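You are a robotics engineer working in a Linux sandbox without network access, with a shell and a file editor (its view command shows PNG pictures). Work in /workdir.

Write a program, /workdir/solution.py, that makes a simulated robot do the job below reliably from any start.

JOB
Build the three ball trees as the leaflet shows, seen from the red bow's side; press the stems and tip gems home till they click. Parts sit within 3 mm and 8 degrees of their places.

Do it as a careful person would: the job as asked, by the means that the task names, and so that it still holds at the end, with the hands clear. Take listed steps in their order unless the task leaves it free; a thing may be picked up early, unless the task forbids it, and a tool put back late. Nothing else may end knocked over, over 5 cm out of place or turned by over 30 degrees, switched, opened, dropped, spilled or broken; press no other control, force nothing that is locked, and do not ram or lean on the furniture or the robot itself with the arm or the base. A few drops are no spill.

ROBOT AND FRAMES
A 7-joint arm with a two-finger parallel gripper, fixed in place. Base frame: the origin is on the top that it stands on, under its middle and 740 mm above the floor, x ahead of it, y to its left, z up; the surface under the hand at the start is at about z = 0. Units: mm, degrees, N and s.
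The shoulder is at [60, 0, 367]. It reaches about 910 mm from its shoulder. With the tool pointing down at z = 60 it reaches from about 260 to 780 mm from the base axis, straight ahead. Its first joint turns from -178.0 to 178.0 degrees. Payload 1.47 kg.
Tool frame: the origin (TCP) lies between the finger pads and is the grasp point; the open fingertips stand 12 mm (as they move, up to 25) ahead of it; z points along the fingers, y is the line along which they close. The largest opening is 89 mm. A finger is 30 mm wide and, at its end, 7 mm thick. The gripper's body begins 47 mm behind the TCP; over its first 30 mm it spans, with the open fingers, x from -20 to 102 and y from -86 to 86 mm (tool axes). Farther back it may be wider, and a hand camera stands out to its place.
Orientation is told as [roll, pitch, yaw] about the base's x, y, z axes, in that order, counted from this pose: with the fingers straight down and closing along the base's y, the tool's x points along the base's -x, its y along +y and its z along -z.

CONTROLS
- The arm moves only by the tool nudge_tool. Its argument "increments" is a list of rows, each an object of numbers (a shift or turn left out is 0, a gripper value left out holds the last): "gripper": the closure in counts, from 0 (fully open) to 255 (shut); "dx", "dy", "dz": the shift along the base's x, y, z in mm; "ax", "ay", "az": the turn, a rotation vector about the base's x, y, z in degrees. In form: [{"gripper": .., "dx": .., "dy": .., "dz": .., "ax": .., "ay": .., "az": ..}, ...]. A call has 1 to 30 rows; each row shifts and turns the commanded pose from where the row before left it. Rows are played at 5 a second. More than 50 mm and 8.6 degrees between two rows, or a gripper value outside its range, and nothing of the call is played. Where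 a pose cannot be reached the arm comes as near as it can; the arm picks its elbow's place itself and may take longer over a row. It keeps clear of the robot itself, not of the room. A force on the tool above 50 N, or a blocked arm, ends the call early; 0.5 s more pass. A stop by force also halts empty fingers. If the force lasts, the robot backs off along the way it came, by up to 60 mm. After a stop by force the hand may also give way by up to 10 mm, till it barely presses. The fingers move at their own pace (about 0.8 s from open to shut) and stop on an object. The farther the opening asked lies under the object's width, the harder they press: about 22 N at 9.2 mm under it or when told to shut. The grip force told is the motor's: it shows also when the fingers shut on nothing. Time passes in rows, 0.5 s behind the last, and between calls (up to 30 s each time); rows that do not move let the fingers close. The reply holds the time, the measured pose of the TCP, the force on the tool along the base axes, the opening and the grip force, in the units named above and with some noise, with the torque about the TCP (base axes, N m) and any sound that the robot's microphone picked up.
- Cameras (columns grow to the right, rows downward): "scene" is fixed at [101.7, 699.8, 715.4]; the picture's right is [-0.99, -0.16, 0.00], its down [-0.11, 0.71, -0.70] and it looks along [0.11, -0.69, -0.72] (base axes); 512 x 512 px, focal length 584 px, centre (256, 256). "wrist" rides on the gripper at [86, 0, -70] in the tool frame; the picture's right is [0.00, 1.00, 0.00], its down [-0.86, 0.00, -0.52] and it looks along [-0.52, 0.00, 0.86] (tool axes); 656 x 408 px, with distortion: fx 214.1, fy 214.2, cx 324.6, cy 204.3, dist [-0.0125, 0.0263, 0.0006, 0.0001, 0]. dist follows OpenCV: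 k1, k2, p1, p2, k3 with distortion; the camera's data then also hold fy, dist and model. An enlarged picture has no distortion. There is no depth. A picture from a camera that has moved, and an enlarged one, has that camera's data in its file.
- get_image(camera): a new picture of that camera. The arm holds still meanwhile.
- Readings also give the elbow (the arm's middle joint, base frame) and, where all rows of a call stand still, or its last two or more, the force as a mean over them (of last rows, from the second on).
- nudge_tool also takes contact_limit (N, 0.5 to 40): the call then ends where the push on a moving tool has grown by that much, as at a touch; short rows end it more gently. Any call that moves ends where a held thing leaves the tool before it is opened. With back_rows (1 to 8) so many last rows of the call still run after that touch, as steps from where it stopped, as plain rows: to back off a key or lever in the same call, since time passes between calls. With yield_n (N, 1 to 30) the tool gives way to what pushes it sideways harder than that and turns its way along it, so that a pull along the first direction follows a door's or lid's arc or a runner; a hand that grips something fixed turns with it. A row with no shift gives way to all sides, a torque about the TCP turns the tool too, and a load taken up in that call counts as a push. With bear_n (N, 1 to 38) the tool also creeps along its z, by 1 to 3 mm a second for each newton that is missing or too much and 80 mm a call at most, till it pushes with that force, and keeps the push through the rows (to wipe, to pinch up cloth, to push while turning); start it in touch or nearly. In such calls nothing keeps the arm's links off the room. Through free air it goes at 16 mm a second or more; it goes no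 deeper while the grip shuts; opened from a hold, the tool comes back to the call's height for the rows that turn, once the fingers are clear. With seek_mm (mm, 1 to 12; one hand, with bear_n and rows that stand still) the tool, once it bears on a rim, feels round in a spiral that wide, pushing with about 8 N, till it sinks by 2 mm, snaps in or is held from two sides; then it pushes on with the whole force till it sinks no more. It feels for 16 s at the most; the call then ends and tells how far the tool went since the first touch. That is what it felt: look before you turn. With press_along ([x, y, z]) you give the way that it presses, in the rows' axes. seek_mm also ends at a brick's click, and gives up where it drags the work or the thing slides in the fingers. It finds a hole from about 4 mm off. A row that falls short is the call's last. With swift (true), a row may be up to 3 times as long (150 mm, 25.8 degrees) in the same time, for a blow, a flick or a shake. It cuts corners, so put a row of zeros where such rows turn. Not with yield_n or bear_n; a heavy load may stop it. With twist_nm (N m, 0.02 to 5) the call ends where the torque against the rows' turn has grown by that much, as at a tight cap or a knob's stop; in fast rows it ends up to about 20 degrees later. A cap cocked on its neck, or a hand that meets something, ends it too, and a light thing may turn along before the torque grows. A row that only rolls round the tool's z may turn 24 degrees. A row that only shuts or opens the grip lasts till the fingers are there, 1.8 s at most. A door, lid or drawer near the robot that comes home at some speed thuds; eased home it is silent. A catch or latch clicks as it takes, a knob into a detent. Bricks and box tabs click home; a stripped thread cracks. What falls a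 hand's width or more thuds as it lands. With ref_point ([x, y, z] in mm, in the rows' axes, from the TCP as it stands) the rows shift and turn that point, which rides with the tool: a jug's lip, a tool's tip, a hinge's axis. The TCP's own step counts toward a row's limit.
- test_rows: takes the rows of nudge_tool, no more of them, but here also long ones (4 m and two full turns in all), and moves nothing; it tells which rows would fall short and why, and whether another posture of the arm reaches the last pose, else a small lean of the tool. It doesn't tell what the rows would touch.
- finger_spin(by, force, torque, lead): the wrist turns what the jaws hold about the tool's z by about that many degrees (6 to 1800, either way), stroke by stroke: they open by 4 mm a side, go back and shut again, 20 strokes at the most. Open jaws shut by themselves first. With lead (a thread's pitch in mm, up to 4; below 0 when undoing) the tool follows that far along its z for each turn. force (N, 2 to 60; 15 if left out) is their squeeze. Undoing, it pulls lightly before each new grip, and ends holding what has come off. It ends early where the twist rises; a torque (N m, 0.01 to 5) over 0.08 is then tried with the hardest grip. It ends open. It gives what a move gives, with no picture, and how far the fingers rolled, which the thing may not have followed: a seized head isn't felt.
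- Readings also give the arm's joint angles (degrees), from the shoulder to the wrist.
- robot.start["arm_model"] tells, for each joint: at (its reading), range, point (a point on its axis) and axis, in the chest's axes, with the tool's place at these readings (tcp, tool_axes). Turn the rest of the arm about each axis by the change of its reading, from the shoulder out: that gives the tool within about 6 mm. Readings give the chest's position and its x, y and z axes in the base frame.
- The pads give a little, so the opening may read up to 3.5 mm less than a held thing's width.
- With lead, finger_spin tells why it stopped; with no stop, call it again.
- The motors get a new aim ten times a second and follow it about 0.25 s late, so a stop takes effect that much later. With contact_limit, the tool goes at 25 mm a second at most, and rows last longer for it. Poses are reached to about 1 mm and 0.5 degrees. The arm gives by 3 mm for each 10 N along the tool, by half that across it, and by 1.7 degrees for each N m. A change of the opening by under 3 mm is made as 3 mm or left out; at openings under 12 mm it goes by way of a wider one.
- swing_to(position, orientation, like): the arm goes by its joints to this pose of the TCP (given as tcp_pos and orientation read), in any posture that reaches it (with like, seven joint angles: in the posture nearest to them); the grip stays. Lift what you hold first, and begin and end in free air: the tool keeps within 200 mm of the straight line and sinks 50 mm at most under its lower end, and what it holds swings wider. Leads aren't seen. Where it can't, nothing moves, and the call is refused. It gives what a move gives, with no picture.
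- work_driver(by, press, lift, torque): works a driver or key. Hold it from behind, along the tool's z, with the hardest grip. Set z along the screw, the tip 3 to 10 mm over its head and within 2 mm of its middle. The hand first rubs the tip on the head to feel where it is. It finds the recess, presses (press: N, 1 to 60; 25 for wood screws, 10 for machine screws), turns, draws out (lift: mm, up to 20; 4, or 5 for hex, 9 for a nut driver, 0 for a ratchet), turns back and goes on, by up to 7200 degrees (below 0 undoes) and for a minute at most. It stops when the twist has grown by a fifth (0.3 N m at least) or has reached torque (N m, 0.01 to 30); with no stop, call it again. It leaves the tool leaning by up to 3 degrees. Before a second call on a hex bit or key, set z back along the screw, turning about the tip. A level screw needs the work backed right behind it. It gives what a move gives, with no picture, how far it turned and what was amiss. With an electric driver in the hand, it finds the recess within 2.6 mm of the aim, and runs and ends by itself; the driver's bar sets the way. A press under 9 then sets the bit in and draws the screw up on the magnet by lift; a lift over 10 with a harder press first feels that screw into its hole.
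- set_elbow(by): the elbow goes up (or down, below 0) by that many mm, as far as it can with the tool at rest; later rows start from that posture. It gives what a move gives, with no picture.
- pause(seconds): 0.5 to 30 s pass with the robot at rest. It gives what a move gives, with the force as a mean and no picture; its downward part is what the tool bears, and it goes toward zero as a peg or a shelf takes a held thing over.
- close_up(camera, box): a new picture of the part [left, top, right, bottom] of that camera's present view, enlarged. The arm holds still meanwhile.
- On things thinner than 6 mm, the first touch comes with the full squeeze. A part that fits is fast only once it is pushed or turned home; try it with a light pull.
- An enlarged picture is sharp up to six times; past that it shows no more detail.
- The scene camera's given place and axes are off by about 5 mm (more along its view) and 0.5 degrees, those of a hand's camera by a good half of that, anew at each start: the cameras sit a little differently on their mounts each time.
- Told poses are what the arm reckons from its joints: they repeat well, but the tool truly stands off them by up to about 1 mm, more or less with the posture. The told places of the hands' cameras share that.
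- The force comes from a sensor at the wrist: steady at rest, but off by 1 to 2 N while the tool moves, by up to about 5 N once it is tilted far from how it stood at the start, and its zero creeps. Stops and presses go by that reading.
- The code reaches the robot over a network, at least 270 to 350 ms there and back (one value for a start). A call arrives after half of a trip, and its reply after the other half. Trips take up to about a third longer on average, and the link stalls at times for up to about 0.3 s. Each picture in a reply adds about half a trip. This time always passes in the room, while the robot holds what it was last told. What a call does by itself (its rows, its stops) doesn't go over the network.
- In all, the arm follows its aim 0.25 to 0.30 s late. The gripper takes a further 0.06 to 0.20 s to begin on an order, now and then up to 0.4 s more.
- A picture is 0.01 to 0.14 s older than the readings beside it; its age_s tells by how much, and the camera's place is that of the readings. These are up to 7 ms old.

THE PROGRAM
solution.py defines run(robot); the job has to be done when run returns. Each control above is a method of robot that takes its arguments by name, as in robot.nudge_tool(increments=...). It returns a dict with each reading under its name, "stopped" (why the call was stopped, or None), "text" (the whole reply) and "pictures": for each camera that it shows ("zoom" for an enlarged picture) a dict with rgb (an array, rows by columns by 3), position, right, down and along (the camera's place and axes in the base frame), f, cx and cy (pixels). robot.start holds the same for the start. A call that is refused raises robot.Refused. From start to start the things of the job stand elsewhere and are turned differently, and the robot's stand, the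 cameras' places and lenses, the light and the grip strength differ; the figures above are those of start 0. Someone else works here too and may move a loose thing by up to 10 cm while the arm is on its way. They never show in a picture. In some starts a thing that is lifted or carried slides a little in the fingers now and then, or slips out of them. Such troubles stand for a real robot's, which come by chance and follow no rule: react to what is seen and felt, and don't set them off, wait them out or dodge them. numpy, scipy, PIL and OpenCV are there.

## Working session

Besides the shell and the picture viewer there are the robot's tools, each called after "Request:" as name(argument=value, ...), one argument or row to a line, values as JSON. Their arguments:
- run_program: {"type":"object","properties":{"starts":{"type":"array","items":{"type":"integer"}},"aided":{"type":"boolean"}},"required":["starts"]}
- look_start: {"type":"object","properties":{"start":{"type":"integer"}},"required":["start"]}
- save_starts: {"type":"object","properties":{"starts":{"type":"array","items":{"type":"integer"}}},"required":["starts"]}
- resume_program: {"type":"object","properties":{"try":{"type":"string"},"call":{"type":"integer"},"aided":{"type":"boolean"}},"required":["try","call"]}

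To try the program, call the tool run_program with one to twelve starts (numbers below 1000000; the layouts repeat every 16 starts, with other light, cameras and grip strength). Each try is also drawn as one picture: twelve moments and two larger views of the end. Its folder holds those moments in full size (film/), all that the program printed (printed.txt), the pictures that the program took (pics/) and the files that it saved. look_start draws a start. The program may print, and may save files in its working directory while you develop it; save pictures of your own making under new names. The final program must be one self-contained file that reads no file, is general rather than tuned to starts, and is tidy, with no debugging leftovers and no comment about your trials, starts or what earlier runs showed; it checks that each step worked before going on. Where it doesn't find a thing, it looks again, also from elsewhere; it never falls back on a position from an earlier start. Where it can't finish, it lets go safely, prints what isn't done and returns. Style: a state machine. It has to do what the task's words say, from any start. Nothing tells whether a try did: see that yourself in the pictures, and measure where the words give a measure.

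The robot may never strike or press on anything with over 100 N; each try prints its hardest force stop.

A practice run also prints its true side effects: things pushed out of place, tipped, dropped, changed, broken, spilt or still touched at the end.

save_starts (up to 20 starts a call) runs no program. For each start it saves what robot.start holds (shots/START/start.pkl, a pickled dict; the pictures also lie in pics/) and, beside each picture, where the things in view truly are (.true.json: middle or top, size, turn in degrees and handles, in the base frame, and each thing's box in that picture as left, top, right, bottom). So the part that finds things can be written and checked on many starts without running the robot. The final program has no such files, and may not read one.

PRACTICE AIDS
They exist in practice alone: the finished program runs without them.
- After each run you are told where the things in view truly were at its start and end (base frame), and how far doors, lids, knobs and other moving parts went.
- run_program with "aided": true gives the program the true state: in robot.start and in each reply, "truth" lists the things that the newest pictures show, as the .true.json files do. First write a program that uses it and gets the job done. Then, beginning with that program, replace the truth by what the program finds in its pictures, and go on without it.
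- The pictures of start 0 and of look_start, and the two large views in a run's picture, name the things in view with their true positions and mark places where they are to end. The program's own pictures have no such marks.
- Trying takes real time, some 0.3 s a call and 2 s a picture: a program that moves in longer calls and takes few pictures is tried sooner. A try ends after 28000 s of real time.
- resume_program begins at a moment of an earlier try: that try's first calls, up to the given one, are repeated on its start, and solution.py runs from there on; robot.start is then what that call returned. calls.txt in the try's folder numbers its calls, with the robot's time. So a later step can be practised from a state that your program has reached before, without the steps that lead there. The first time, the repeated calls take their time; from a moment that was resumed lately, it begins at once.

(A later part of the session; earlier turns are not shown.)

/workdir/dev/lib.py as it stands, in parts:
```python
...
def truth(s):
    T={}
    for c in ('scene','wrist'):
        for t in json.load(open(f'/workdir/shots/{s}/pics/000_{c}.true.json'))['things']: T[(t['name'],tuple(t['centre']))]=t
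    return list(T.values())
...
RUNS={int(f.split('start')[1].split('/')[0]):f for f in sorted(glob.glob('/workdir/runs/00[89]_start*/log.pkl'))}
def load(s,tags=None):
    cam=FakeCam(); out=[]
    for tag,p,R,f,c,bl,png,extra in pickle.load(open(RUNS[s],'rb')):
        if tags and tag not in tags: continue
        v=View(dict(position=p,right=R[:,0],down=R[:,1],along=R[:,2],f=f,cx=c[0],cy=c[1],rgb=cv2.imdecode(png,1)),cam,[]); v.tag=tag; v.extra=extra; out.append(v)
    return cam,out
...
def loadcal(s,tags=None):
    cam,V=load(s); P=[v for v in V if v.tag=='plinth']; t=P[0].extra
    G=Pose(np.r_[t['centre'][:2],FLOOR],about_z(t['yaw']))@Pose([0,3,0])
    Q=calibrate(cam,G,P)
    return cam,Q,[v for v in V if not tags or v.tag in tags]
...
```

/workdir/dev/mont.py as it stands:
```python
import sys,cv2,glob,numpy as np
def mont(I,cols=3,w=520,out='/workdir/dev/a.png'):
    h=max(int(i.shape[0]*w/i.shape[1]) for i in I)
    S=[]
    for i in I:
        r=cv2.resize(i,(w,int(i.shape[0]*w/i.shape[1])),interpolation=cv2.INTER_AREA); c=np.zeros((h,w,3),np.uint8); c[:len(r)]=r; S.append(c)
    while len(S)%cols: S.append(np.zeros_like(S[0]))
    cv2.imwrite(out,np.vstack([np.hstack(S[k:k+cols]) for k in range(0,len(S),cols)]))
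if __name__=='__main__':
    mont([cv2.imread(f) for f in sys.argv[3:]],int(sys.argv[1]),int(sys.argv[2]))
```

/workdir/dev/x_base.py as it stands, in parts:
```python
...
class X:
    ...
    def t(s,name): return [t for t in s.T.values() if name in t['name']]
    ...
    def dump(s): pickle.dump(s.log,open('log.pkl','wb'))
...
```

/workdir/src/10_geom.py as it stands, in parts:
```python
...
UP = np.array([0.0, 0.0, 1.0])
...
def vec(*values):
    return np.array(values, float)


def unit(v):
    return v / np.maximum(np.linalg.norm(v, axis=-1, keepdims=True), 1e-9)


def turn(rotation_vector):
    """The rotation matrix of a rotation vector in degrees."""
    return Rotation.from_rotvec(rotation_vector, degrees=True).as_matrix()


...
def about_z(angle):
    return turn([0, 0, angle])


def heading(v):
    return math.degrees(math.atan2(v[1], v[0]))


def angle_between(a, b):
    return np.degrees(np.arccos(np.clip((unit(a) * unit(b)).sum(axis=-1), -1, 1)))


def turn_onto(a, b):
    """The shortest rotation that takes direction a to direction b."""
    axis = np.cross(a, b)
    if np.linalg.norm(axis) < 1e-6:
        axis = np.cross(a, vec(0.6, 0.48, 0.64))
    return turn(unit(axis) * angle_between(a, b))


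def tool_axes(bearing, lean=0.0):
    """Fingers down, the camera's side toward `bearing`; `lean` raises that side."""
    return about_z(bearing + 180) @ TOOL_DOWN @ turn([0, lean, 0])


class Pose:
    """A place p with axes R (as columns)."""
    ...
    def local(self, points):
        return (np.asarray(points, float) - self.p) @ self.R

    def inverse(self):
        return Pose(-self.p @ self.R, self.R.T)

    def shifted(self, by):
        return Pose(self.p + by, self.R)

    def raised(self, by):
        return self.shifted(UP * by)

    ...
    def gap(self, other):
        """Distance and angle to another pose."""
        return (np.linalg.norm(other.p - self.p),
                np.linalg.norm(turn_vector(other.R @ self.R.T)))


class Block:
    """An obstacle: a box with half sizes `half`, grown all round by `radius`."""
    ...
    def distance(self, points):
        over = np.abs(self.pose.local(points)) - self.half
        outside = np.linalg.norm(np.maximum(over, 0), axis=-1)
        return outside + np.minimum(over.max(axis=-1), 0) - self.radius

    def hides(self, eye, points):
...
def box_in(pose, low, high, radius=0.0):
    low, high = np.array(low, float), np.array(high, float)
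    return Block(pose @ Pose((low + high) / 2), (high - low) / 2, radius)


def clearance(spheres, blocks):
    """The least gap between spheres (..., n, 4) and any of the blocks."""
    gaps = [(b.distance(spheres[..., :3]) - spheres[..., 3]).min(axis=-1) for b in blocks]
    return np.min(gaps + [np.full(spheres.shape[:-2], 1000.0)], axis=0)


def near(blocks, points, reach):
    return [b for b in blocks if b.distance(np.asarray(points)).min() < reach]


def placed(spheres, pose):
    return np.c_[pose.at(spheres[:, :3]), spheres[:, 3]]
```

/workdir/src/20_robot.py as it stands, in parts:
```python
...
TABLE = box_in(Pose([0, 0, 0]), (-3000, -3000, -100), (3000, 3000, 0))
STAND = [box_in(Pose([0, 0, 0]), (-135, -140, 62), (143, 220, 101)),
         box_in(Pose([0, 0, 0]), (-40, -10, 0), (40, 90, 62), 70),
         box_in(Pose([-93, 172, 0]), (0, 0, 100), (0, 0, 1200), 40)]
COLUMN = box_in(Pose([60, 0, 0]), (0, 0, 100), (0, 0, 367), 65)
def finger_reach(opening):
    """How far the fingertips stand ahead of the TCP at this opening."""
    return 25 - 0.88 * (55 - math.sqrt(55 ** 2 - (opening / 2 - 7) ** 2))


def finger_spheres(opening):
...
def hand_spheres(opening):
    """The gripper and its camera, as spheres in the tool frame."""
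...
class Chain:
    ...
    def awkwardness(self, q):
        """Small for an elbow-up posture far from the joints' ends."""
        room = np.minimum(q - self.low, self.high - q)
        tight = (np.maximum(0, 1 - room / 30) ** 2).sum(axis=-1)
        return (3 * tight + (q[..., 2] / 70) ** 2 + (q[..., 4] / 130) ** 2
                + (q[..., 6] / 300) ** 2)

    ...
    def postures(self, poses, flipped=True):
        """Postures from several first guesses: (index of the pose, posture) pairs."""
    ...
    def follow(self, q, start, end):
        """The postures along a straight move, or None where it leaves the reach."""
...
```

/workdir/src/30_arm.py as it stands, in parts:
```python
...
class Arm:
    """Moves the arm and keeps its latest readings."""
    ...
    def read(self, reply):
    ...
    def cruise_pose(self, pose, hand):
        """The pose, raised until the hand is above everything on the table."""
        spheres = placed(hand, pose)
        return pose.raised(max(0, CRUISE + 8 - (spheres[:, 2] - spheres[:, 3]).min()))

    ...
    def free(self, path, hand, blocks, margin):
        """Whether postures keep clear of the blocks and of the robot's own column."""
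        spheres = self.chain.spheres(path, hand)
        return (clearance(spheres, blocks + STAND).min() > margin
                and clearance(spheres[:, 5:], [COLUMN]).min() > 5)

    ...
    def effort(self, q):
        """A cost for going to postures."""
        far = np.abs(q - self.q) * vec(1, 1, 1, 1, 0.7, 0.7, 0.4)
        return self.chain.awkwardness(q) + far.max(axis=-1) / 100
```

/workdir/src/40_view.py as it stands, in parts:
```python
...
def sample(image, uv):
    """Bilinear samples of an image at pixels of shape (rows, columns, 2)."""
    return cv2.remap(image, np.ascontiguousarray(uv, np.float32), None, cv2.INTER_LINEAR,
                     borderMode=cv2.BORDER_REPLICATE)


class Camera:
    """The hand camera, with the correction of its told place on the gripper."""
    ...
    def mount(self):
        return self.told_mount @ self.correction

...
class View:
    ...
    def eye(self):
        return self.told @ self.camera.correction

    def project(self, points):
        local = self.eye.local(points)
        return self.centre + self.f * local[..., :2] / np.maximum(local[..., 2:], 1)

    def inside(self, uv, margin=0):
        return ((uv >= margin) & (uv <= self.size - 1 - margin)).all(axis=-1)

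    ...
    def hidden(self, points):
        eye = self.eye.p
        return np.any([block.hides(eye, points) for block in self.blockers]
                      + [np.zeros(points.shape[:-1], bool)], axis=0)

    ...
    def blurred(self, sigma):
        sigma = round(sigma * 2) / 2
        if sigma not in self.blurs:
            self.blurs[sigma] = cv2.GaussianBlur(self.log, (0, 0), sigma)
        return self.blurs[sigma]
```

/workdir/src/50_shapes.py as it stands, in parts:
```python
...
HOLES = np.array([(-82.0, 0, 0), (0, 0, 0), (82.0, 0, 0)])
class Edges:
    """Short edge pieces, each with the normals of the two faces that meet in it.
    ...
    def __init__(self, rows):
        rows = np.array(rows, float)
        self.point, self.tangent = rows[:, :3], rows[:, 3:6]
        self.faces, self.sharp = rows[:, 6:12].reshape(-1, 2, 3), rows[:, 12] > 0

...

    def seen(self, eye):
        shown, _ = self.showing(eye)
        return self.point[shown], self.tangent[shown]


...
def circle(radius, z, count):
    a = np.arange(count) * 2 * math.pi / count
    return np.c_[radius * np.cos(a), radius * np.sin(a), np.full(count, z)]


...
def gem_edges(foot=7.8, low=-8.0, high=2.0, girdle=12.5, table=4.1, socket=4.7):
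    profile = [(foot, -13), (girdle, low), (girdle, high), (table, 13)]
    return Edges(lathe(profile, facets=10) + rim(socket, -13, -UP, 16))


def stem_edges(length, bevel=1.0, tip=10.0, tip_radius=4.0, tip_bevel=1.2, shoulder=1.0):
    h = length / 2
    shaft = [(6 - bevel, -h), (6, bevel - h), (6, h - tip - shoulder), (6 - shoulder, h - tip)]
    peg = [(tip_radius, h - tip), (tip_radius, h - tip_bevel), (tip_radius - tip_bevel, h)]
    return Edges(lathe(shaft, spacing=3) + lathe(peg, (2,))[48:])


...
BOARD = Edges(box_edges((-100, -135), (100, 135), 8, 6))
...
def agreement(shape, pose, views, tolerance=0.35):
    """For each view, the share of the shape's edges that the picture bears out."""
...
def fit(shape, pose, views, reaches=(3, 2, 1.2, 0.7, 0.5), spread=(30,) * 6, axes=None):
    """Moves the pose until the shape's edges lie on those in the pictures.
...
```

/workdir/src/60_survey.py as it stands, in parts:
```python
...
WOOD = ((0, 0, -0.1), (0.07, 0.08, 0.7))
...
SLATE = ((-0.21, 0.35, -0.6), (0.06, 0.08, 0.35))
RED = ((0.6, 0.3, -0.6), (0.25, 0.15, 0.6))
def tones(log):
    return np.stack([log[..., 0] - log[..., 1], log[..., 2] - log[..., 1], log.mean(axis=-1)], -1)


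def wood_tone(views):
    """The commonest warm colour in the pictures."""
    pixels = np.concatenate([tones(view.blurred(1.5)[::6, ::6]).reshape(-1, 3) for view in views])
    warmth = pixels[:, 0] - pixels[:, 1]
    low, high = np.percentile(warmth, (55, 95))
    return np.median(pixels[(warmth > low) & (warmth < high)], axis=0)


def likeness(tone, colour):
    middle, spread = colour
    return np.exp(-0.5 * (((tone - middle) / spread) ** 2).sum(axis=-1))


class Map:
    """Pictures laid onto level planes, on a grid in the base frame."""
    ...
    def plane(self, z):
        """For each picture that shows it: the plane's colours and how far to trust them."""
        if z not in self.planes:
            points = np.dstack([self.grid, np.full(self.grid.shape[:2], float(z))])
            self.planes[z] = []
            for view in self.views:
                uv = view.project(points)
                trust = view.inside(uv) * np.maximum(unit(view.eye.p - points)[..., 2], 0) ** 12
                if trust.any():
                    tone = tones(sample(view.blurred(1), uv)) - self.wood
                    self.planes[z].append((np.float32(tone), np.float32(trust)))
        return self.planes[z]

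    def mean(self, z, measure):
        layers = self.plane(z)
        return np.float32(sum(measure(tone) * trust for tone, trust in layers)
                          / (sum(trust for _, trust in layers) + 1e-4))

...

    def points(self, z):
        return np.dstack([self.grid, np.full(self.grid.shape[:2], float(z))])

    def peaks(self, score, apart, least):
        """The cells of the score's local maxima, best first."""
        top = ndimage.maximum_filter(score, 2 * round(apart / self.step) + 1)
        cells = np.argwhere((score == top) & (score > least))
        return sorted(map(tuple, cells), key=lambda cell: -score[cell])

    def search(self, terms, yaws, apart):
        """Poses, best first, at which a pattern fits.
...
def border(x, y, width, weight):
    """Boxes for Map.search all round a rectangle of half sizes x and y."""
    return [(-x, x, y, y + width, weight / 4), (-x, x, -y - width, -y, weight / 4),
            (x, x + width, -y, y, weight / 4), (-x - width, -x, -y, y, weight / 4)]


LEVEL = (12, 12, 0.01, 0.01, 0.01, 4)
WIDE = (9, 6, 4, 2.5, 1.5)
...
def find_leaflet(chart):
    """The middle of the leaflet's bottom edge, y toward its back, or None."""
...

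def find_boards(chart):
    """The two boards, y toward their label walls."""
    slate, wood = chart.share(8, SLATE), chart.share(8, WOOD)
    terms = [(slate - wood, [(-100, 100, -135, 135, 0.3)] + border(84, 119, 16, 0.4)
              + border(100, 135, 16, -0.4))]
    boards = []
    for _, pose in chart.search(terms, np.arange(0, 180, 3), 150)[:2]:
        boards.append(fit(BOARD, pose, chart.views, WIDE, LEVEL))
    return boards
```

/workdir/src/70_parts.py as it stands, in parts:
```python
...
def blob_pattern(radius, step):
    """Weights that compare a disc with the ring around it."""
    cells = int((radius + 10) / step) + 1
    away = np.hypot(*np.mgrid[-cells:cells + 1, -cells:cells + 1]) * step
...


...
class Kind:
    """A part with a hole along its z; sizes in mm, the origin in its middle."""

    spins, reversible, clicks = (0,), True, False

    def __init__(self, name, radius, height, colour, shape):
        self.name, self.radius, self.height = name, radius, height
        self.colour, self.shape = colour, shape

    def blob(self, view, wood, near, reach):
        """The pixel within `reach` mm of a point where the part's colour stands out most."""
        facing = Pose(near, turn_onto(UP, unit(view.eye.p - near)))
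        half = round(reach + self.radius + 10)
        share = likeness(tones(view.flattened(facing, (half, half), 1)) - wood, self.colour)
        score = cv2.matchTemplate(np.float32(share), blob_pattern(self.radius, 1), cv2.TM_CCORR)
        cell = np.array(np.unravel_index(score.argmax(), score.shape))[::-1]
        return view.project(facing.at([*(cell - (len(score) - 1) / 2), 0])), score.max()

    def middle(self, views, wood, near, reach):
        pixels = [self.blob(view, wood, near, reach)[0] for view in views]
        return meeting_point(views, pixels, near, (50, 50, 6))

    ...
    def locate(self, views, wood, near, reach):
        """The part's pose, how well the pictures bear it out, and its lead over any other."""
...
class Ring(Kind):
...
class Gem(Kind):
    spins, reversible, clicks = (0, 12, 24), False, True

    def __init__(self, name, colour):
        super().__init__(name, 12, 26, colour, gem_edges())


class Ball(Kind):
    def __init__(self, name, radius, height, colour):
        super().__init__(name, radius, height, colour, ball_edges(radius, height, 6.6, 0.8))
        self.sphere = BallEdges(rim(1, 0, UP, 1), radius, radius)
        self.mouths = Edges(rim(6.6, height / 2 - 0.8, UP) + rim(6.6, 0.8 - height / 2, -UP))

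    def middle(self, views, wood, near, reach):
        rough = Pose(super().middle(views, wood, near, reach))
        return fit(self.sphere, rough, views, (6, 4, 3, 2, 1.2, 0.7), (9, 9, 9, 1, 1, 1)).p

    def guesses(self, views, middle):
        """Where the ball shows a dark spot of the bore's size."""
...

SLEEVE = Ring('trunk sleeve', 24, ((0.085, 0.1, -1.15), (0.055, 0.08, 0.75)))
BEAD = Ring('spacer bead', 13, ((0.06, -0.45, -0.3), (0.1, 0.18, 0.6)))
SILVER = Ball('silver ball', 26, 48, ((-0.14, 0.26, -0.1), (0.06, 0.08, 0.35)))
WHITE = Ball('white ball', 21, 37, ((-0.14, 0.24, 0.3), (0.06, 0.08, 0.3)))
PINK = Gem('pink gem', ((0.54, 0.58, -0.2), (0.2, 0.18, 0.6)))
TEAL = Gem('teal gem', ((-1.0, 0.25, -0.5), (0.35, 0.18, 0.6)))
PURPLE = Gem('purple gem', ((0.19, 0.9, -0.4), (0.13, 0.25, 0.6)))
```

```bash
cd /workdir; python3 - <<'E'
def sub(f,a,b,n=1):
    s=open(f).read(); assert a in s,(f,a); open(f,'w').write(s.replace(a,b,n))
f='src/70_parts.py'
sub(f,'''    """A part with a hole along its z; sizes in mm, the origin in its middle."""

    spins, reversible, clicks = (0,), True, False

    def __init__(self, name, radius, height, colour, shape):
        self.name, self.radius, self.height = name, radius, height
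        self.colour, self.shape = colour, shape
''','''    """A part that stands along its z in the tree; its origin is in its middle.

    It is gripped at `grip_z` on that axis, with the fingertips reaching past
    that point by one of `bites` (the firmest first).
    """

    spins, reversible, clicks = (0,), True, False
    grip_z, bites = 0.0, (10, 7, 4.5)

    def __init__(self, name, radius, height, colour, shape):
        self.name, self.radius, self.height = name, radius, height
        self.colour, self.shape = colour, shape
        self.bound = math.hypot(radius, height / 2)

    def block(self, pose):
        return Block(pose, radius=self.bound)

    def spheres(self):
        return np.array([[0, 0, 0, self.bound]])
''')
sub(f,'''    spins, reversible, clicks = (0, 12, 24), False, True

    def __init__(self, name, colour):
        super().__init__(name, 12, 26, colour, gem_edges())
''','''    spins, reversible, clicks = (0, 12, 24), False, True
    grip_z, bites = -3.0, (8, 6, 4)

    def __init__(self, name, colour):
        super().__init__(name, 12, 26, colour, gem_edges())
        self.bound = 15
''')
sub(f,'''class Ball(Kind):
''','''class Ball(Kind):
    bites = (14, 10, 7)

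''')
sub(f,'''        self.sphere = Ball''','''        self.bound = radius
        self.sphere = Ball''')
sub(f,'''SLEEVE = Ring(''','''class Stem(Kind):
    reversible, clicks = False, True
    bites = (22, 14, 8, 4.5)

    def __init__(self, name, length):
        super().__init__(name, 6, length, WOOD, stem_edges(length))
        self.grip_z = length / 2 - 22
        self.head = self.shape.between(length / 2 - 12, length)

    def block(self, pose):
        return Block(pose, (0, 0, self.height / 2 - 5), 6.5)

    def spheres(self):
        return np.array([(0, 0, z, 6) for z in np.linspace(-1, 1, 12) * (self.height / 2 - 6)])


SHORT, MEDIUM, TALL = Stem('short stem', 90), Stem('medium stem', 114), Stem('tall stem', 152)
SLEEVE = Ring(''')
sub('src/50_shapes.py','''    def seen(self, eye):
        shown''','''    def between(self, low, high):
        """The pieces between two heights."""
        return Edges(self.rows[(self.point[:, 2] > low) & (self.point[:, 2] < high)])

    def seen(self, eye):
        shown''')
sub('src/50_shapes.py','''        rows = np.array(rows, float)
''','''        self.rows = rows = np.array(rows, float)
''')
f='src/60_survey.py'
s=open(f).read()
a=s.index('def find_boards(')
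s=s[:a]+'''def find_boards(chart):
    """The boards as (pose, whether it bears the rack), y toward their label walls."""
    slate, wood = chart.share(8, SLATE), chart.share(8, WOOD)
    terms = [(slate - wood, [(-100, 100, -135, 135, 0.3)] + border(84, 119, 16, 0.4)
              + border(100, 135, 16, -0.4))]
    rack = [(55, y, 30) for y in range(-100, 101, 10)]
    pegs = [(x, y, 18) for x, y in PEGS]
    wall = [(x, 131, 25) for x in range(-90, 91, 10)]
    boards = []
    for _, pose in chart.search(terms, np.arange(0, 180, 3), 150)[:2]:
        pose = fit(BOARD, pose, chart.views, WIDE, LEVEL)
        ways = [pose, pose @ Pose([0, 0, 0], about_z(180))]
        has_rack = max(chart.wooden(way.at(rack)) for way in ways) > 0.45
        marks = rack if has_rack else pegs
        boards.append((max(ways, key=lambda way: chart.wooden(way.at(marks))
                           + chart.wooden(way.at(wall)) / 2), has_rack))
    return boards


def bow_ahead(plinth, views, wood):
    """How much redder the plinth's -y side is than its +y side."""
    spots = np.array([[(x, 42, z) for x in range(-30, 31, 3)] for z in range(-30, -9, 3)], float)
    red = {1: 0.0, -1: 0.0}
    for view, side in itertools.product(views, red):
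        if plinth.local(view.eye.p)[1] * side > 40:
            uv = view.project(plinth.at(spots * (1, side, 1)))
            share = likeness(tones(sample(view.log, uv)) - wood, RED) * view.inside(uv)
            red[side] = max(red[side], share.mean())
    return red[-1] - red[1]


'''
s=s.replace('''    def points(self, z):''','''    def wooden(self, points):
        """How much the points look like wood, from the steepest view of them."""
        middle = points.mean(axis=0)
        view = max(self.views, key=lambda view: view.inside(view.project(points)).mean()
                   + unit(view.eye.p - middle)[2])
        tone = tones(sample(view.blurred(1), view.project(points)[None])) - self.wood
        return likeness(tone, WOOD).mean()

    def points(self, z):''')
s=s.replace('''            points = np.dstack([self.grid, np.full(self.grid.shape[:2], float(z))])
''','''            points = self.points(z)
''')
s=s.replace('''                if trust.any():
''','''                if trust.any():
                    trust[trust > 0] *= ~view.hidden(points[trust > 0])
''')
s=s.replace("LEVEL = (12","PEGS = [(-60, 0), (25, 0), (-60, -85), (25, -85)]\nRACK_HOLES = [(55, -85), (55, 0), (55, 85)]\nLEVEL = (12")
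open(f,'w').write(s)
E
cat > src/75_scene.py <<'E'
# --------------------------------------------------------------------------
# What is known of the bench
# --------------------------------------------------------------------------

# The leaflet's trees from left to right, seen from the bow's side, and its steps.
LEAFLET_TREES = ((SHORT, SLEEVE, WHITE, PINK),
                 (TALL, SLEEVE, SILVER, BEAD, WHITE, TEAL),
                 (MEDIUM, SLEEVE, SILVER, BEAD, PURPLE))
LEAFLET_STEPS = (SHORT, MEDIUM, TALL, SLEEVE, SILVER, BEAD, WHITE, PINK, PURPLE, TEAL)
STEM_DEPTH = 20.5
TIP = 10.0


class Part:
    """A loose part; `views` are the close pictures that its pose rests on."""

    def __init__(self, kind, pose, views=()):
        self.kind, self.pose, self.views = kind, pose, list(views)
        self.failed_holds = []


class Tree:
    """One tree: what it is to be made of, and how many of these parts are in place."""

    def __init__(self, name, hole, kinds):
        self.name, self.hole, self.kinds = name, hole, kinds
        self.built = 0
        self.stem = kinds[0]
        self.top = self.stem.height - STEM_DEPTH
        self.lean = np.zeros(3)

    def level(self, index):
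        """The height of a part's middle over the plinth's floor."""
        kind = self.kinds[index]
        if index == 0:
            return kind.height / 2 - STEM_DEPTH
        below = sum(other.height for other in self.kinds[1:index])
        return kind.height / 2 + (max(below, self.top - TIP) if kind.clicks else below)

    def at(self, plinth, level):
        """The pose at a height on the stem, which may lean a little in its hole."""
        axis = unit(UP + self.lean)
        return plinth @ Pose(self.hole + axis * level, turn_onto(UP, axis))

    def blocks(self, plinth, first=0):
        blocks = []
        for index in range(first, self.built):
            kind, pose = self.kinds[index], self.at(plinth, self.level(index))
            if isinstance(kind, Ring):
                blocks += [Block(pose @ Pose([0, 0, 0], about_z(a)), (10.4, 6, kind.height / 2))
                           for a in (0, 60, 120)]
            elif isinstance(kind, Ball):
                blocks.append(Block(pose.raised(kind.height / 2 - kind.radius), radius=kind.radius))
            else:
                blocks.append(kind.block(pose))
        return blocks


class Scene:
    def __init__(self):
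        self.plinth = self.leaflet = self.wood = None
        self.boards, self.parts = [], []
        self.trees = [Tree(name, hole, kinds) for name, hole, kinds
                      in zip(('left', 'middle', 'right'), HOLES, LEAFLET_TREES)]

    @property
    def table(self):
        return self.plinth.p[2] - 42

    def next_step(self):
        """The tree to work on and the kind of part that it needs, or None when all stand."""
        steps = [(tree, tree.kinds[tree.built]) for tree in self.trees
                 if tree.built < len(tree.kinds)]
        return min(steps, key=lambda step: LEAFLET_STEPS.index(step[1]), default=None)

    def wanted(self, kind):
        return sum(tree.kinds[tree.built:].count(kind) for tree in self.trees)

    def floors(self):
        """The level faces that the fingertips may come close to."""
        blocks = [Block(TABLE.pose.raised(self.table), TABLE.half),
                  box_in(self.plinth, (-126, -47, -42), (126, 41, 2.5))]
        return blocks + [box_in(board, (-102, -137, 0), (102, 137, self.table + 8))
                         for board, _ in self.boards]

    def furniture(self):
        """The leaflet, the room behind it, and what stands fixed on the boards."""
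        blocks = []
        if self.leaflet is not None:
            blocks += [box_in(self.leaflet @ Pose([0, 0, 0], turn([62, 0, 0])),
                              (-212, -4, -90), (212, 300, 4)),
                       box_in(self.leaflet, (-212, 135, 0), (212, 300, 265))]
        for board, has_rack in self.boards:
            blocks.append(box_in(board, (-101, 128, 0), (101, 136, 37)))
            if has_rack:
                blocks += [box_in(board, (39, -106, 0), (71, 106, 32)),
                           box_in(board, (-1500, 240, 0), (1500, 600, 1200))]
            else:
                blocks += [box_in(board, (x, y, 0), (x, y, 17), 6) for x, y in PEGS]
        return blocks

    def obstacles(self, without=None):
        blocks = self.furniture() + [part.kind.block(part.pose) for part in self.parts
                                     if part is not without]
        if self.plinth is not None:
            blocks += [block for tree in self.trees for block in tree.blocks(self.plinth)]
        return blocks

    def spot(self, kind, chart):
        """The places where the pictures show a loose part of this kind, best first."""
        found = []
        for floor in (4, 42):
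            z = floor + min(kind.radius, kind.height / 2)
            points = chart.points(z)
            score = cv2.filter2D(chart.share(z, kind.colour), -1, blob_pattern(kind.radius, chart.step))
            on_plinth = (np.abs(self.plinth.local(points)[..., :2]) < (125, 40)).all(axis=-1)
            score[on_plinth != (floor == 42)] = 0
            if self.leaflet is not None:
                x, y, _ = np.moveaxis(self.leaflet.local(points), -1, 0)
                score[(y > 130) | ((np.abs(x) < 212) & (y > 0))] = 0
            for cell in chart.peaks(score, 16, 0.15)[:8]:
                found.append((score[cell], points[cell]))
        standing = [block for tree in self.trees for block in tree.blocks(self.plinth)]
        found = [kind.confirm(chart.views, *sight) for sight in found
                 if not near(standing + STAND[1:], [sight[1]], 6)]
        return [point for score, point in sorted(found, key=lambda x: -x[0]) if score > 0.15]

    def take_stock(self, chart, kinds):
        """Lists the loose parts of these kinds anew."""
        self.parts = [part for part in self.parts if part.kind not in kinds]
        for kind in kinds:
            places = [point for point in self.spot(kind, chart)
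                      if all(np.linalg.norm(point - part.pose.p) > 16 for part in self.parts)]
            self.parts += [Part(kind, Pose(point)) for point in places[:self.wanted(kind)]]


E
python3 - <<'E'
def sub(f,a,b,n=1):
    s=open(f).read(); assert a in s,(f,a); open(f,'w').write(s.replace(a,b,n))
f='/workdir/src/70_parts.py'
sub(f,'''    def blob(self''','''    def confirm(self, views, score, point):
        """A second opinion on a spot of the part's colour in pictures from afar."""
        return score, point

    def blob(self''')
sub(f,'''    def middle(self, views, wood, near, reach):
        rough''','''    def confirm(self, views, score, point):
        views = [view for view in views if view.inside(view.project(point), 25)]
        pose = fit(self.sphere, Pose(point), views, (6, 4, 2.5, 1.5), (8, 8, 8, 1, 1, 1))
        roundness = agreement(self.sphere, pose, views, 0.8).mean() if views else 0
        return score * (roundness > 0.48) * roundness, pose.p

    def middle(self, views, wood, near, reach):
        rough''')
E
cd dev; cat > scenes.py <<'E'
from lib import *
LOOSE=(SLEEVE,BEAD,WHITE,SILVER,PINK,TEAL,PURPLE)
def build(s,verbose=False):
    cam,Q,V=loadcal(s); S=[v for v in V if v.tag=='survey']; P=[v for v in V if v.tag=='plinth']
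    sc=Scene(); sc.wood=wood_tone(S); bow=bow_ahead(Q,P,sc.wood); sc.plinth=Q
    ch=Map(S,sc.wood,(-260,-850),(850,850),3); sc.leaflet=find_leaflet(ch); sc.boards=find_boards(ch); sc.take_stock(ch,LOOSE)
    T=truth(s)
    if verbose: print(s,'bow',round(bow,2),[(round(heading(b.R[:,1])),r) for b,r in sc.boards],[(p.kind.name.split()[0][:3],int(min(np.linalg.norm(p.pose.p-t['centre']) for t in T))) for p in sc.parts],len(sc.parts))
    return sc,V
if __name__=='__main__':
    t0=time.time()
    for s in RUNS: build(s,True)
    print(time.time()-t0)
E
python3 scenes.py | tr -d "'"
```

```text
0 bow 0.66 [(0, np.True_), (12, np.False_)] [(tru, 5), (tru, 384), (tru, 4), (spa, 5), (spa, 7), (whi, 0), (whi, 6), (sil, 1), (sil, 0), (pin, 3), (tea, 5), (pur, 5)] 12
1 bow 0.78 [(0, np.False_), (-3, np.True_)] [(tru, 5), (tru, 4), (tru, 4), (spa, 4), (spa, 4), (whi, 2), (whi, 1), (sil, 2), (sil, 2), (pin, 5), (tea, 5), (pur, 5)] 12
10 bow 0.59 [(0, np.True_), (-1, np.False_)] [(tru, 4), (tru, 4), (tru, 7), (spa, 5), (spa, 4), (whi, 1), (whi, 1), (sil, 1), (sil, 1), (pin, 3), (tea, 5), (pur, 5)] 12
11 bow 0.82 [(-39, np.False_), (-45, np.True_)] [(tru, 4), (tru, 5), (tru, 10), (spa, 4), (spa, 4), (whi, 2), (whi, 1), (sil, 2), (sil, 2), (pin, 4), (tea, 5), (pur, 5)] 12
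13 bow 0.64 [(0, np.False_), (0, np.True_)] [(tru, 5), (tru, 4), (tru, 5), (spa, 1), (spa, 5), (whi, 3), (whi, 4), (sil, 3), (sil, 3), (pin, 4), (tea, 6), (pur, 6)] 12
14 bow 0.73 [(2, np.False_), (0, np.True_)] [(tru, 4), (tru, 8), (tru, 10), (spa, 4), (spa, 4), (whi, 2), (whi, 3), (sil, 3), (sil, 0), (pin, 5), (tea, 5), (pur, 5)] 12
15 bow 0.78 [(134, np.False_), (-45, np.True_)] [(tru, 6), (tru, 5), (tru, 4), (spa, 5), (spa, 2), (whi, 1), (sil, 2), (sil, 1), (pin, 4), (tea, 6), (pur, 6)] 11
2 bow 0.64 [(0, np.False_), (0, np.True_)] [(tru, 4), (tru, 4), (tru, 6), (spa, 5), (spa, 3), (whi, 1), (whi, 1), (sil, 2), (sil, 1), (pin, 5), (tea, 4), (pur, 5)] 12
3 bow 0.75 [(0, np.True_), (8, np.False_)] [(tru, 5), (tru, 4), (tru, 4), (spa, 6), (spa, 3), (whi, 3), (whi, 3), (sil, 3), (sil, 3), (pin, 5), (tea, 5), (pur, 7)] 12
4 bow 0.75 [(0, np.False_), (0, np.True_)] [(tru, 4), (tru, 4), (tru, 4), (spa, 5), (spa, 3), (whi, 3), (whi, 2), (sil, 1), (sil, 3), (pin, 4), (tea, 5), (pur, 5)] 12
6 bow 0.69 [(-5, np.False_), (0, np.True_)] [(tru, 4), (tru, 4), (tru, 5), (spa, 4), (spa, 4), (whi, 2), (whi, 1), (sil, 2), (sil, 3), (pin, 5), (tea, 7), (pur, 6)] 12
7 bow 0.78 [(0, np.False_), (0, np.True_)] [(tru, 4), (tru, 5), (tru, 4), (spa, 4), (spa, 2), (whi, 1), (whi, 142), (sil, 1), (sil, 1), (pin, 3), (tea, 5), (pur, 6)] 12
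8 bow 0.48 [(-175, np.False_), (0, np.True_)] [(tru, 6), (tru, 4), (tru, 4), (spa, 5), (spa, 5), (whi, 1), (whi, 1), (sil, 1), (sil, 2), (pin, 5), (tea, 5), (pur, 5)] 12
92.91168355941772
```

```bash
cd /workdir; python3 - <<'E'
def sub(f,a,b,n=1):
    s=open(f).read(); assert a in s,(f,a); open(f,'w').write(s.replace(a,b,n))
f='src/60_survey.py'
s=open(f).read()
a=s.index("    pegs = [(x, y, 18)"); b=s.index('def bow_ahead')
s=s[:a]+'''    boards = []
    for _, pose in chart.search(terms, np.arange(0, 180, 3), 150)[:2]:
        pose = fit(BOARD, pose, chart.views, WIDE, LEVEL)
        if pose.R[:, 1] @ back < 0:
            pose = pose @ Pose([0, 0, 0], about_z(180))
        boards.append((pose, chart.wooden(pose.at(rack)) > 0.45))
    return boards


'''+s[b:]
s=s.replace("def find_boards(chart):","def find_boards(chart, back):").replace("y toward their label walls.","y toward their label walls at the back.")
open(f,'w').write(s)
f='src/75_scene.py'
sub(f,"z = floor + min(kind.radius, kind.height / 2)","z = floor + (22 if isinstance(kind, Ball) else 11)")
sub(f,"places[:self.wanted(kind)]]","places[:self.wanted(kind) + 1]]")
sub('dev/scenes.py','find_boards(ch)','find_boards(ch,sc.leaflet.R[:,1])')
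E
cat > src/80_plan.py <<'E'
# --------------------------------------------------------------------------
# Planning where to look from, how to grip and how to put on
# --------------------------------------------------------------------------

WRIST = np.array([(0, 0, -150, 45), (0, 0, -200, 50), (0, 0, -250, 50.0)])
FLIP = turn([180, 0, 0])
APPROACH = 55.0


def padded(opening):
    """The hand and wrist, with some room to spare round all but the fingers."""
    spheres = np.vstack([hand_spheres(opening), WRIST])
    spheres[spheres[:, 3] > 8, 3] += 3
    return spheres


def spheres_at(spheres, poses):
    p, R = np.array([x.p for x in poses]), np.array([x.R for x in poses])
    centres = spheres[:, :3] @ R.transpose(0, 2, 1) + p[:, None]
    return np.dstack([centres, np.broadcast_to(spheres[:, 3], centres.shape[:2])])


def holding(kind, turned, across, bite):
    """Where a part sits in the hand; `turned` are its axes in the tool frame."""
    grip = vec(across, 0, finger_reach(2 * kind.radius) - bite)
    return Pose(grip - turned[:, 2] * kind.grip_z, turned)


def upright(kind, hold):
    """The hold, with a reversible part's z toward the back of the hand."""
    if kind.reversible and hold.axis @ vec(0.5, 0, -0.87) < 0:
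        return hold @ Pose([0, 0, 0], FLIP)
    return hold


class Way:
    """A straight way down to `goal`, begun from the posture `top` at cruising height."""

    def __init__(self, cost, goal, top, gate=None):
        self.cost, self.goal, self.top, self.gate = cost, goal, top, gate


class Planner:
    def __init__(self, arm, camera, scene):
        self.arm, self.chain, self.camera, self.scene = arm, arm.chain, camera, scene

    def viewpoints(self, point, earlier, zenith, spread_bearings):
        """Postures to look at a point from, best first; new directions count as better."""
        camera, hand = self.camera, self.arm.hand()
        blocks = [b for b in self.scene.obstacles() + STAND if b.distance(point) > 0]
        poses, costs = [], []
        for bearing, lean, pixel in itertools.product(
                range(0, 360, 30), (-10, 10, 30), ((0, -0.2), (0, -0.6), (-0.5, -0.25), (0.5, -0.25))):
            tool = Pose([0, 0, 0], tool_axes(bearing, lean))
            eye = self.arm.cruise_pose(tool, hand).raised(12) @ camera.mount
            back = -unit(eye.R @ vec(*pixel, 1))
            if back[2] < 0.5:
                continue
            eye = Pose(point + back * (eye.p[2] - point[2]) / back[2], eye.R)
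            cost = ((angle_between(back, UP) - zenith) / 20) ** 2
            cost += 4 * any(b.hides(eye.p, point + circle(9, 0, 6)).any() for b in blocks)
            for view in earlier:
                cost += 5 * math.exp(-(angle_between(back, view.eye.p - point) / 35) ** 2)
                cost += 2 * spread_bearings * math.exp(-(eye.gap(view.eye)[1] / 60) ** 2)
            poses.append(eye @ camera.mount.inverse())
            costs.append(cost)
        best = np.argsort(costs)[:70]
        which, q = self.chain.postures([poses[k] for k in best], flipped=False)
        for k in np.argsort(self.arm.effort(q) + np.array(costs)[best][which]):
            if self.arm.free(q[k:k + 1], hand, blocks, 15):
                yield q[k]

    def way_up(self, q, poses, hand, blocks):
        """The postures from q through the poses, if the arm's limbs stay clear."""
        path = q[None]
        for start, end in zip(poses, poses[1:]):
            more = self.chain.follow(path[-1], start, end)
            if more is None:
                return None
            path = np.vstack([path, more[1:]])
        spheres = self.chain.spheres(path, hand)
        clear = (clearance(spheres[:, :6], blocks + STAND).min() > 8
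                 and clearance(spheres[:, 5:], [COLUMN]).min() > 5)
        return path if clear else None

    def grips(self, part, opening):
        """The best hold for each attitude of the hand that has room: (cost, hold, tool, gate)."""
        kind, frame = part.kind, part.pose
        if not isinstance(kind, Gem):
            slope = heading(frame.axis) if abs(frame.axis[2]) < 0.999 else 0
            frame = Pose(frame.p, turn_onto(UP, frame.axis) @ about_z(slope))
        floors = near(self.scene.floors(), [frame.p], 350)
        others = near(self.scene.obstacles(part) + STAND, [frame.p, frame.p + UP * 200], 350)
        hand = np.vstack([padded(opening), finger_spheres(2 * kind.radius)])
        found = []
        for side, spin, lean in itertools.product([np.eye(3), FLIP][:1 + kind.reversible],
                                                  range(0, 360, 18), range(-40, 101, 10)):
            turned = (side @ tool_axes(spin, lean)).T
            R = frame.R @ turned.T
            slant, roll = angle_between(R[:, 2], -UP), abs(90 - angle_between(R[:, 1], UP))
            if slant > 62 or roll > 40:
                continue
            cost = (slant / 35) ** 2 + (roll / 20) ** 2 + (lean / (100 if lean > 0 else 35)) ** 2
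            cost += 0.3 * (isinstance(kind, Gem) and spin % 36 != 0)
            cost += sum(3 * (tool.gap(Pose(tool.p, R))[1] < 25) for tool in part.failed_holds)
            found += [(cost + (across / 9) ** 2 + 1.5 * (1 - bite / kind.bites[0]) ** 2,
                       holding(kind, turned, across, bite), (spin, lean, side[2, 2]))
                      for across in (0, -4, 4, -8, 8) for bite in kind.bites]
        tools = [frame @ hold.inverse() for _, hold, _ in found]
        spheres = spheres_at(hand, tools)
        fits = np.flatnonzero(clearance(spheres, floors) > 1.7)
        room = clearance(spheres[fits], others)
        costs = np.array([found[k][0] for k in fits]) + 3 * np.maximum(0, 1 - room / 9) ** 2
        taken = set()
        for k in np.argsort(costs):
            (_, hold, attitude), tool = found[fits[k]], tools[fits[k]]
            if room[k] > 1 and attitude not in taken:
                out = unit(UP - tool.R[2, 1] * tool.R[:, 1])
                gate = tool.shifted(out * APPROACH)
                way = [tool.shifted(out * d) for d in range(6, 55, 6)]
                way += [start.raised(d) for start in (tool, gate) for d in range(8, 200, 12)]
                if clearance(spheres_at(padded(opening), way), others).min() > 1:
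                    taken.add(attitude)
                    yield costs[k], upright(kind, hold), tool, gate

    def pick(self, part, use):
        """The best way to grip a part: (way, hold, opening), or None.

        `use` gives the cost of what is to be done with a hold, or None where it can't be done.
        """
        blocks, best = self.scene.obstacles(part) + self.scene.floors(), None
        for spare, extra in ((16, 0), (9, 1.5)):
            opening = 2 * part.kind.radius + spare
            hand, uses = hand_spheres(opening), {}
            grips = list(itertools.islice(self.grips(part, opening), 60))
            if not grips:
                continue
            which, q = self.chain.postures([tool for _, _, tool, _ in grips])
            costs = np.array([grips[k][0] for k in which]) + self.chain.awkwardness(q) + extra
            for k in np.argsort(costs):
                if best is not None and costs[k] > best[0].cost - 0.3:
                    break
                _, hold, tool, gate = grips[which[k]]
                key = tuple(np.r_[hold.axis * 20, hold.p / 4].round())
                if key not in uses:
                    uses[key] = use(hold)
                if uses[key] is None or (best is not None and costs[k] + uses[key] > best[0].cost):
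                    continue
                loaded = np.vstack([hand, placed(part.kind.spheres(), hold)])
                top = self.arm.cruise_pose(gate, hand)
                down = self.way_up(q[k], [tool, gate, top], hand, blocks)
                lift = self.way_up(q[k], [tool, self.arm.cruise_pose(tool, loaded)], hand, blocks)
                if down is not None and lift is not None:
                    best = Way(costs[k] + uses[key], tool, down[-1], gate), hold, opening
            if best is not None and best[0].cost < 5:
                break
        return best

    def descents(self, kind, hold, seat, highest):
        """Ways to bring a held part down upright, best first.

        It is to come as near to `seat` as there is room for, and to within `highest` mm of it.
        """
        blocks = self.scene.obstacles() + STAND
        around = near(blocks, [seat.p, seat.p + UP * 200], 350)
        hand = padded(2 * kind.radius + 12)
        level = turn_onto(hold.axis, UP)
        heights = np.r_[0:highest + 0.1:3, highest + 4:220:8]
        options = []
        for bearing in range(0, 360, 15):
            tool = Pose(seat.p, seat.R @ about_z(bearing) @ level) @ Pose(-hold.p)
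            spheres = spheres_at(hand, [tool.shifted(seat.axis * h) for h in heights])
            room = clearance(spheres, near(around, [seat.p], 350))
            tight = (clearance(spheres, self.scene.floors()) < 1) | (room < 1.5)
            lowest = np.flatnonzero(np.r_[True, tight]).max()
            if lowest < len(heights) and heights[lowest] <= highest:
                drop = heights[lowest]
                options.append(((drop / 40) ** 2 + 2 * max(0, 1 - room[lowest:].min() / 5) ** 2,
                                tool.shifted(seat.axis * drop)))
        if not options:
            return
        which, q = self.chain.postures([tool for _, tool in options])
        costs = np.array([options[k][0] for k in which]) + self.chain.awkwardness(q)
        loaded = np.vstack([hand, placed(kind.spheres(), hold)])
        for k in np.argsort(costs + self.arm.effort(q) / 5):
            tool = options[which[k]][1]
            path = self.way_up(q[k], [tool, self.arm.cruise_pose(tool, loaded)], hand,
                               blocks + self.scene.floors())
            if path is not None:
                yield Way(costs[k] + self.chain.awkwardness(path).max() / 2, tool, path[-1])

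    def onto_tree(self, tree, hold):
        kind, level = tree.kinds[tree.built], tree.level(tree.built)
        threaded = tree.top - TIP - 14 + kind.height / 2
        highest = 0 if kind.clicks else max(3, threaded - level)
        return self.descents(kind, hold, tree.at(self.scene.plinth, level), highest)


def first_cost(ways):
    return next((way.cost for way in ways), None)


E
cd dev; cat > plan.py <<'E'
from scenes import *
from loc import kind_of
import sys
class FakeRobot:
    def __init__(s,st): s.start=st
def lean_of(hold): return round(math.degrees(math.atan2(hold.axis[0],-hold.axis[2])))
def setup(s):
    import os
    sc,V=build(s); g={}
    for v in V:
        if v.tag=='part': g.setdefault(tuple(v.extra['centre']),[]).append(v)
    for p in sc.parts:
        c=min(g,key=lambda c:np.linalg.norm(c-p.pose.p)) if g else None
        if c and np.linalg.norm(c-p.pose.p)<15: p.pose=p.kind.locate(g[c],sc.wood,np.array(c)+UP,4)[0]
    for t in truth(s):
        for k in (SHORT,MEDIUM,TALL):
            if t['name']==k.name: sc.parts.append(Part(k,Pose(np.array(t['centre'])+UP)))
    return dict(plinth=(sc.plinth.p,sc.plinth.R),leaflet=(sc.leaflet.p,sc.leaflet.R),boards=[(b.p,b.R,r) for b,r in sc.boards],parts=[(p.kind.name,p.pose.p,p.pose.R) for p in sc.parts])
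def scene(d):
    K={k.name:k for k in LEAFLET_STEPS}; sc=Scene(); sc.plinth=Pose(*d['plinth']); sc.leaflet=Pose(*d['leaflet']); sc.boards=[(Pose(p,R),r) for p,R,r in d['boards']]
    sc.parts=[Part(K[n],Pose(p,R)) for n,p,R in d['parts']]; return sc
if __name__=='__main__':
    import os
    if not os.path.exists('scenes.pkl'): pickle.dump({s:setup(s) for s in RUNS},open('scenes.pkl','wb'))
    D=pickle.load(open('scenes.pkl','rb'))
    for s in ([int(a) for a in sys.argv[1:]] or sorted(D)):
        sc=scene(D[s]); arm=Arm(FakeRobot(start(s))); pl=Planner(arm,Camera(arm),sc); t0=time.time(); out=[]
        while sc.next_step():
            tree,kind=sc.next_step(); parts=[p for p in sc.parts if p.kind is kind]
            if parts:
                p=parts[0]; r=pl.pick(p,lambda h:first_cost(pl.onto_tree(tree,h))); sc.parts.remove(p); tilt=round(float(angle_between(p.pose.axis,UP)))
                if r is None: out.append(f'{kind.name[:3]}/{tilt} NONE{p.pose.p.round()}')
                else:
                    w=next(pl.onto_tree(tree,r[1])); drop=(w.goal@r[1]).p[2]-sc.plinth.p[2]-tree.level(tree.built)
                    out.append(f'{kind.name[:3]}/{tilt}:{r[0].cost:.1f},s{angle_between(r[0].goal.axis,-UP):.0f},l{lean_of(r[1])}'+(f',d{drop:.0f}' if drop>4 else ''))
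            tree.built+=1
        print(s,round(time.time()-t0),' '.join(out),flush=True)
E
time python3 plan.py 0 8
```

```text
0 37 sho/0:0.3,s10,l-10 med/0:0.8,s10,l-10 tal/0:0.5,s10,l-10 tru/89:4.2,s11,l80 tru/0 NONE[451. 731.  15.] tru/2:1.6,s9,l-10,d24 sil/0:1.6,s10,l-10,d36 sil/1:0.8,s11,l-10 spa/0 NONE[ 331. -402.   14.] spa/1 NONE[ 331. -499.   15.] whi/0:0.2,s10,l-10 whi/2:0.4,s8,l-10 pin/0:0.8,s0,l0 pur/90:2.3,s6,l90 tea/0:0.6,s10,l-10
8 42 sho/0:0.3,s0,l0 med/0:2.6,s10,l-10 tal/0:0.8,s10,l-10 tru/0:0.5,s0,l0 tru/0:3.5,s10,l-10,d63 tru/0:3.0,s20,l-20,d18 sil/0:1.8,s20,l-20,d27 sil/0:1.7,s20,l-20 spa/0 NONE[ 365. -248.   15.] spa/0 NONE[ 327. -207.   16.] whi/0:1.3,s10,l-10 whi/0:0.9,s10,l-10 pin/0:0.4,s0,l0 pur/0:3.2,s10,l-10 tea/0:0.7,s10,l-10
real	3m11.466s
user	2m58.819s
sys	0m5.908s
```

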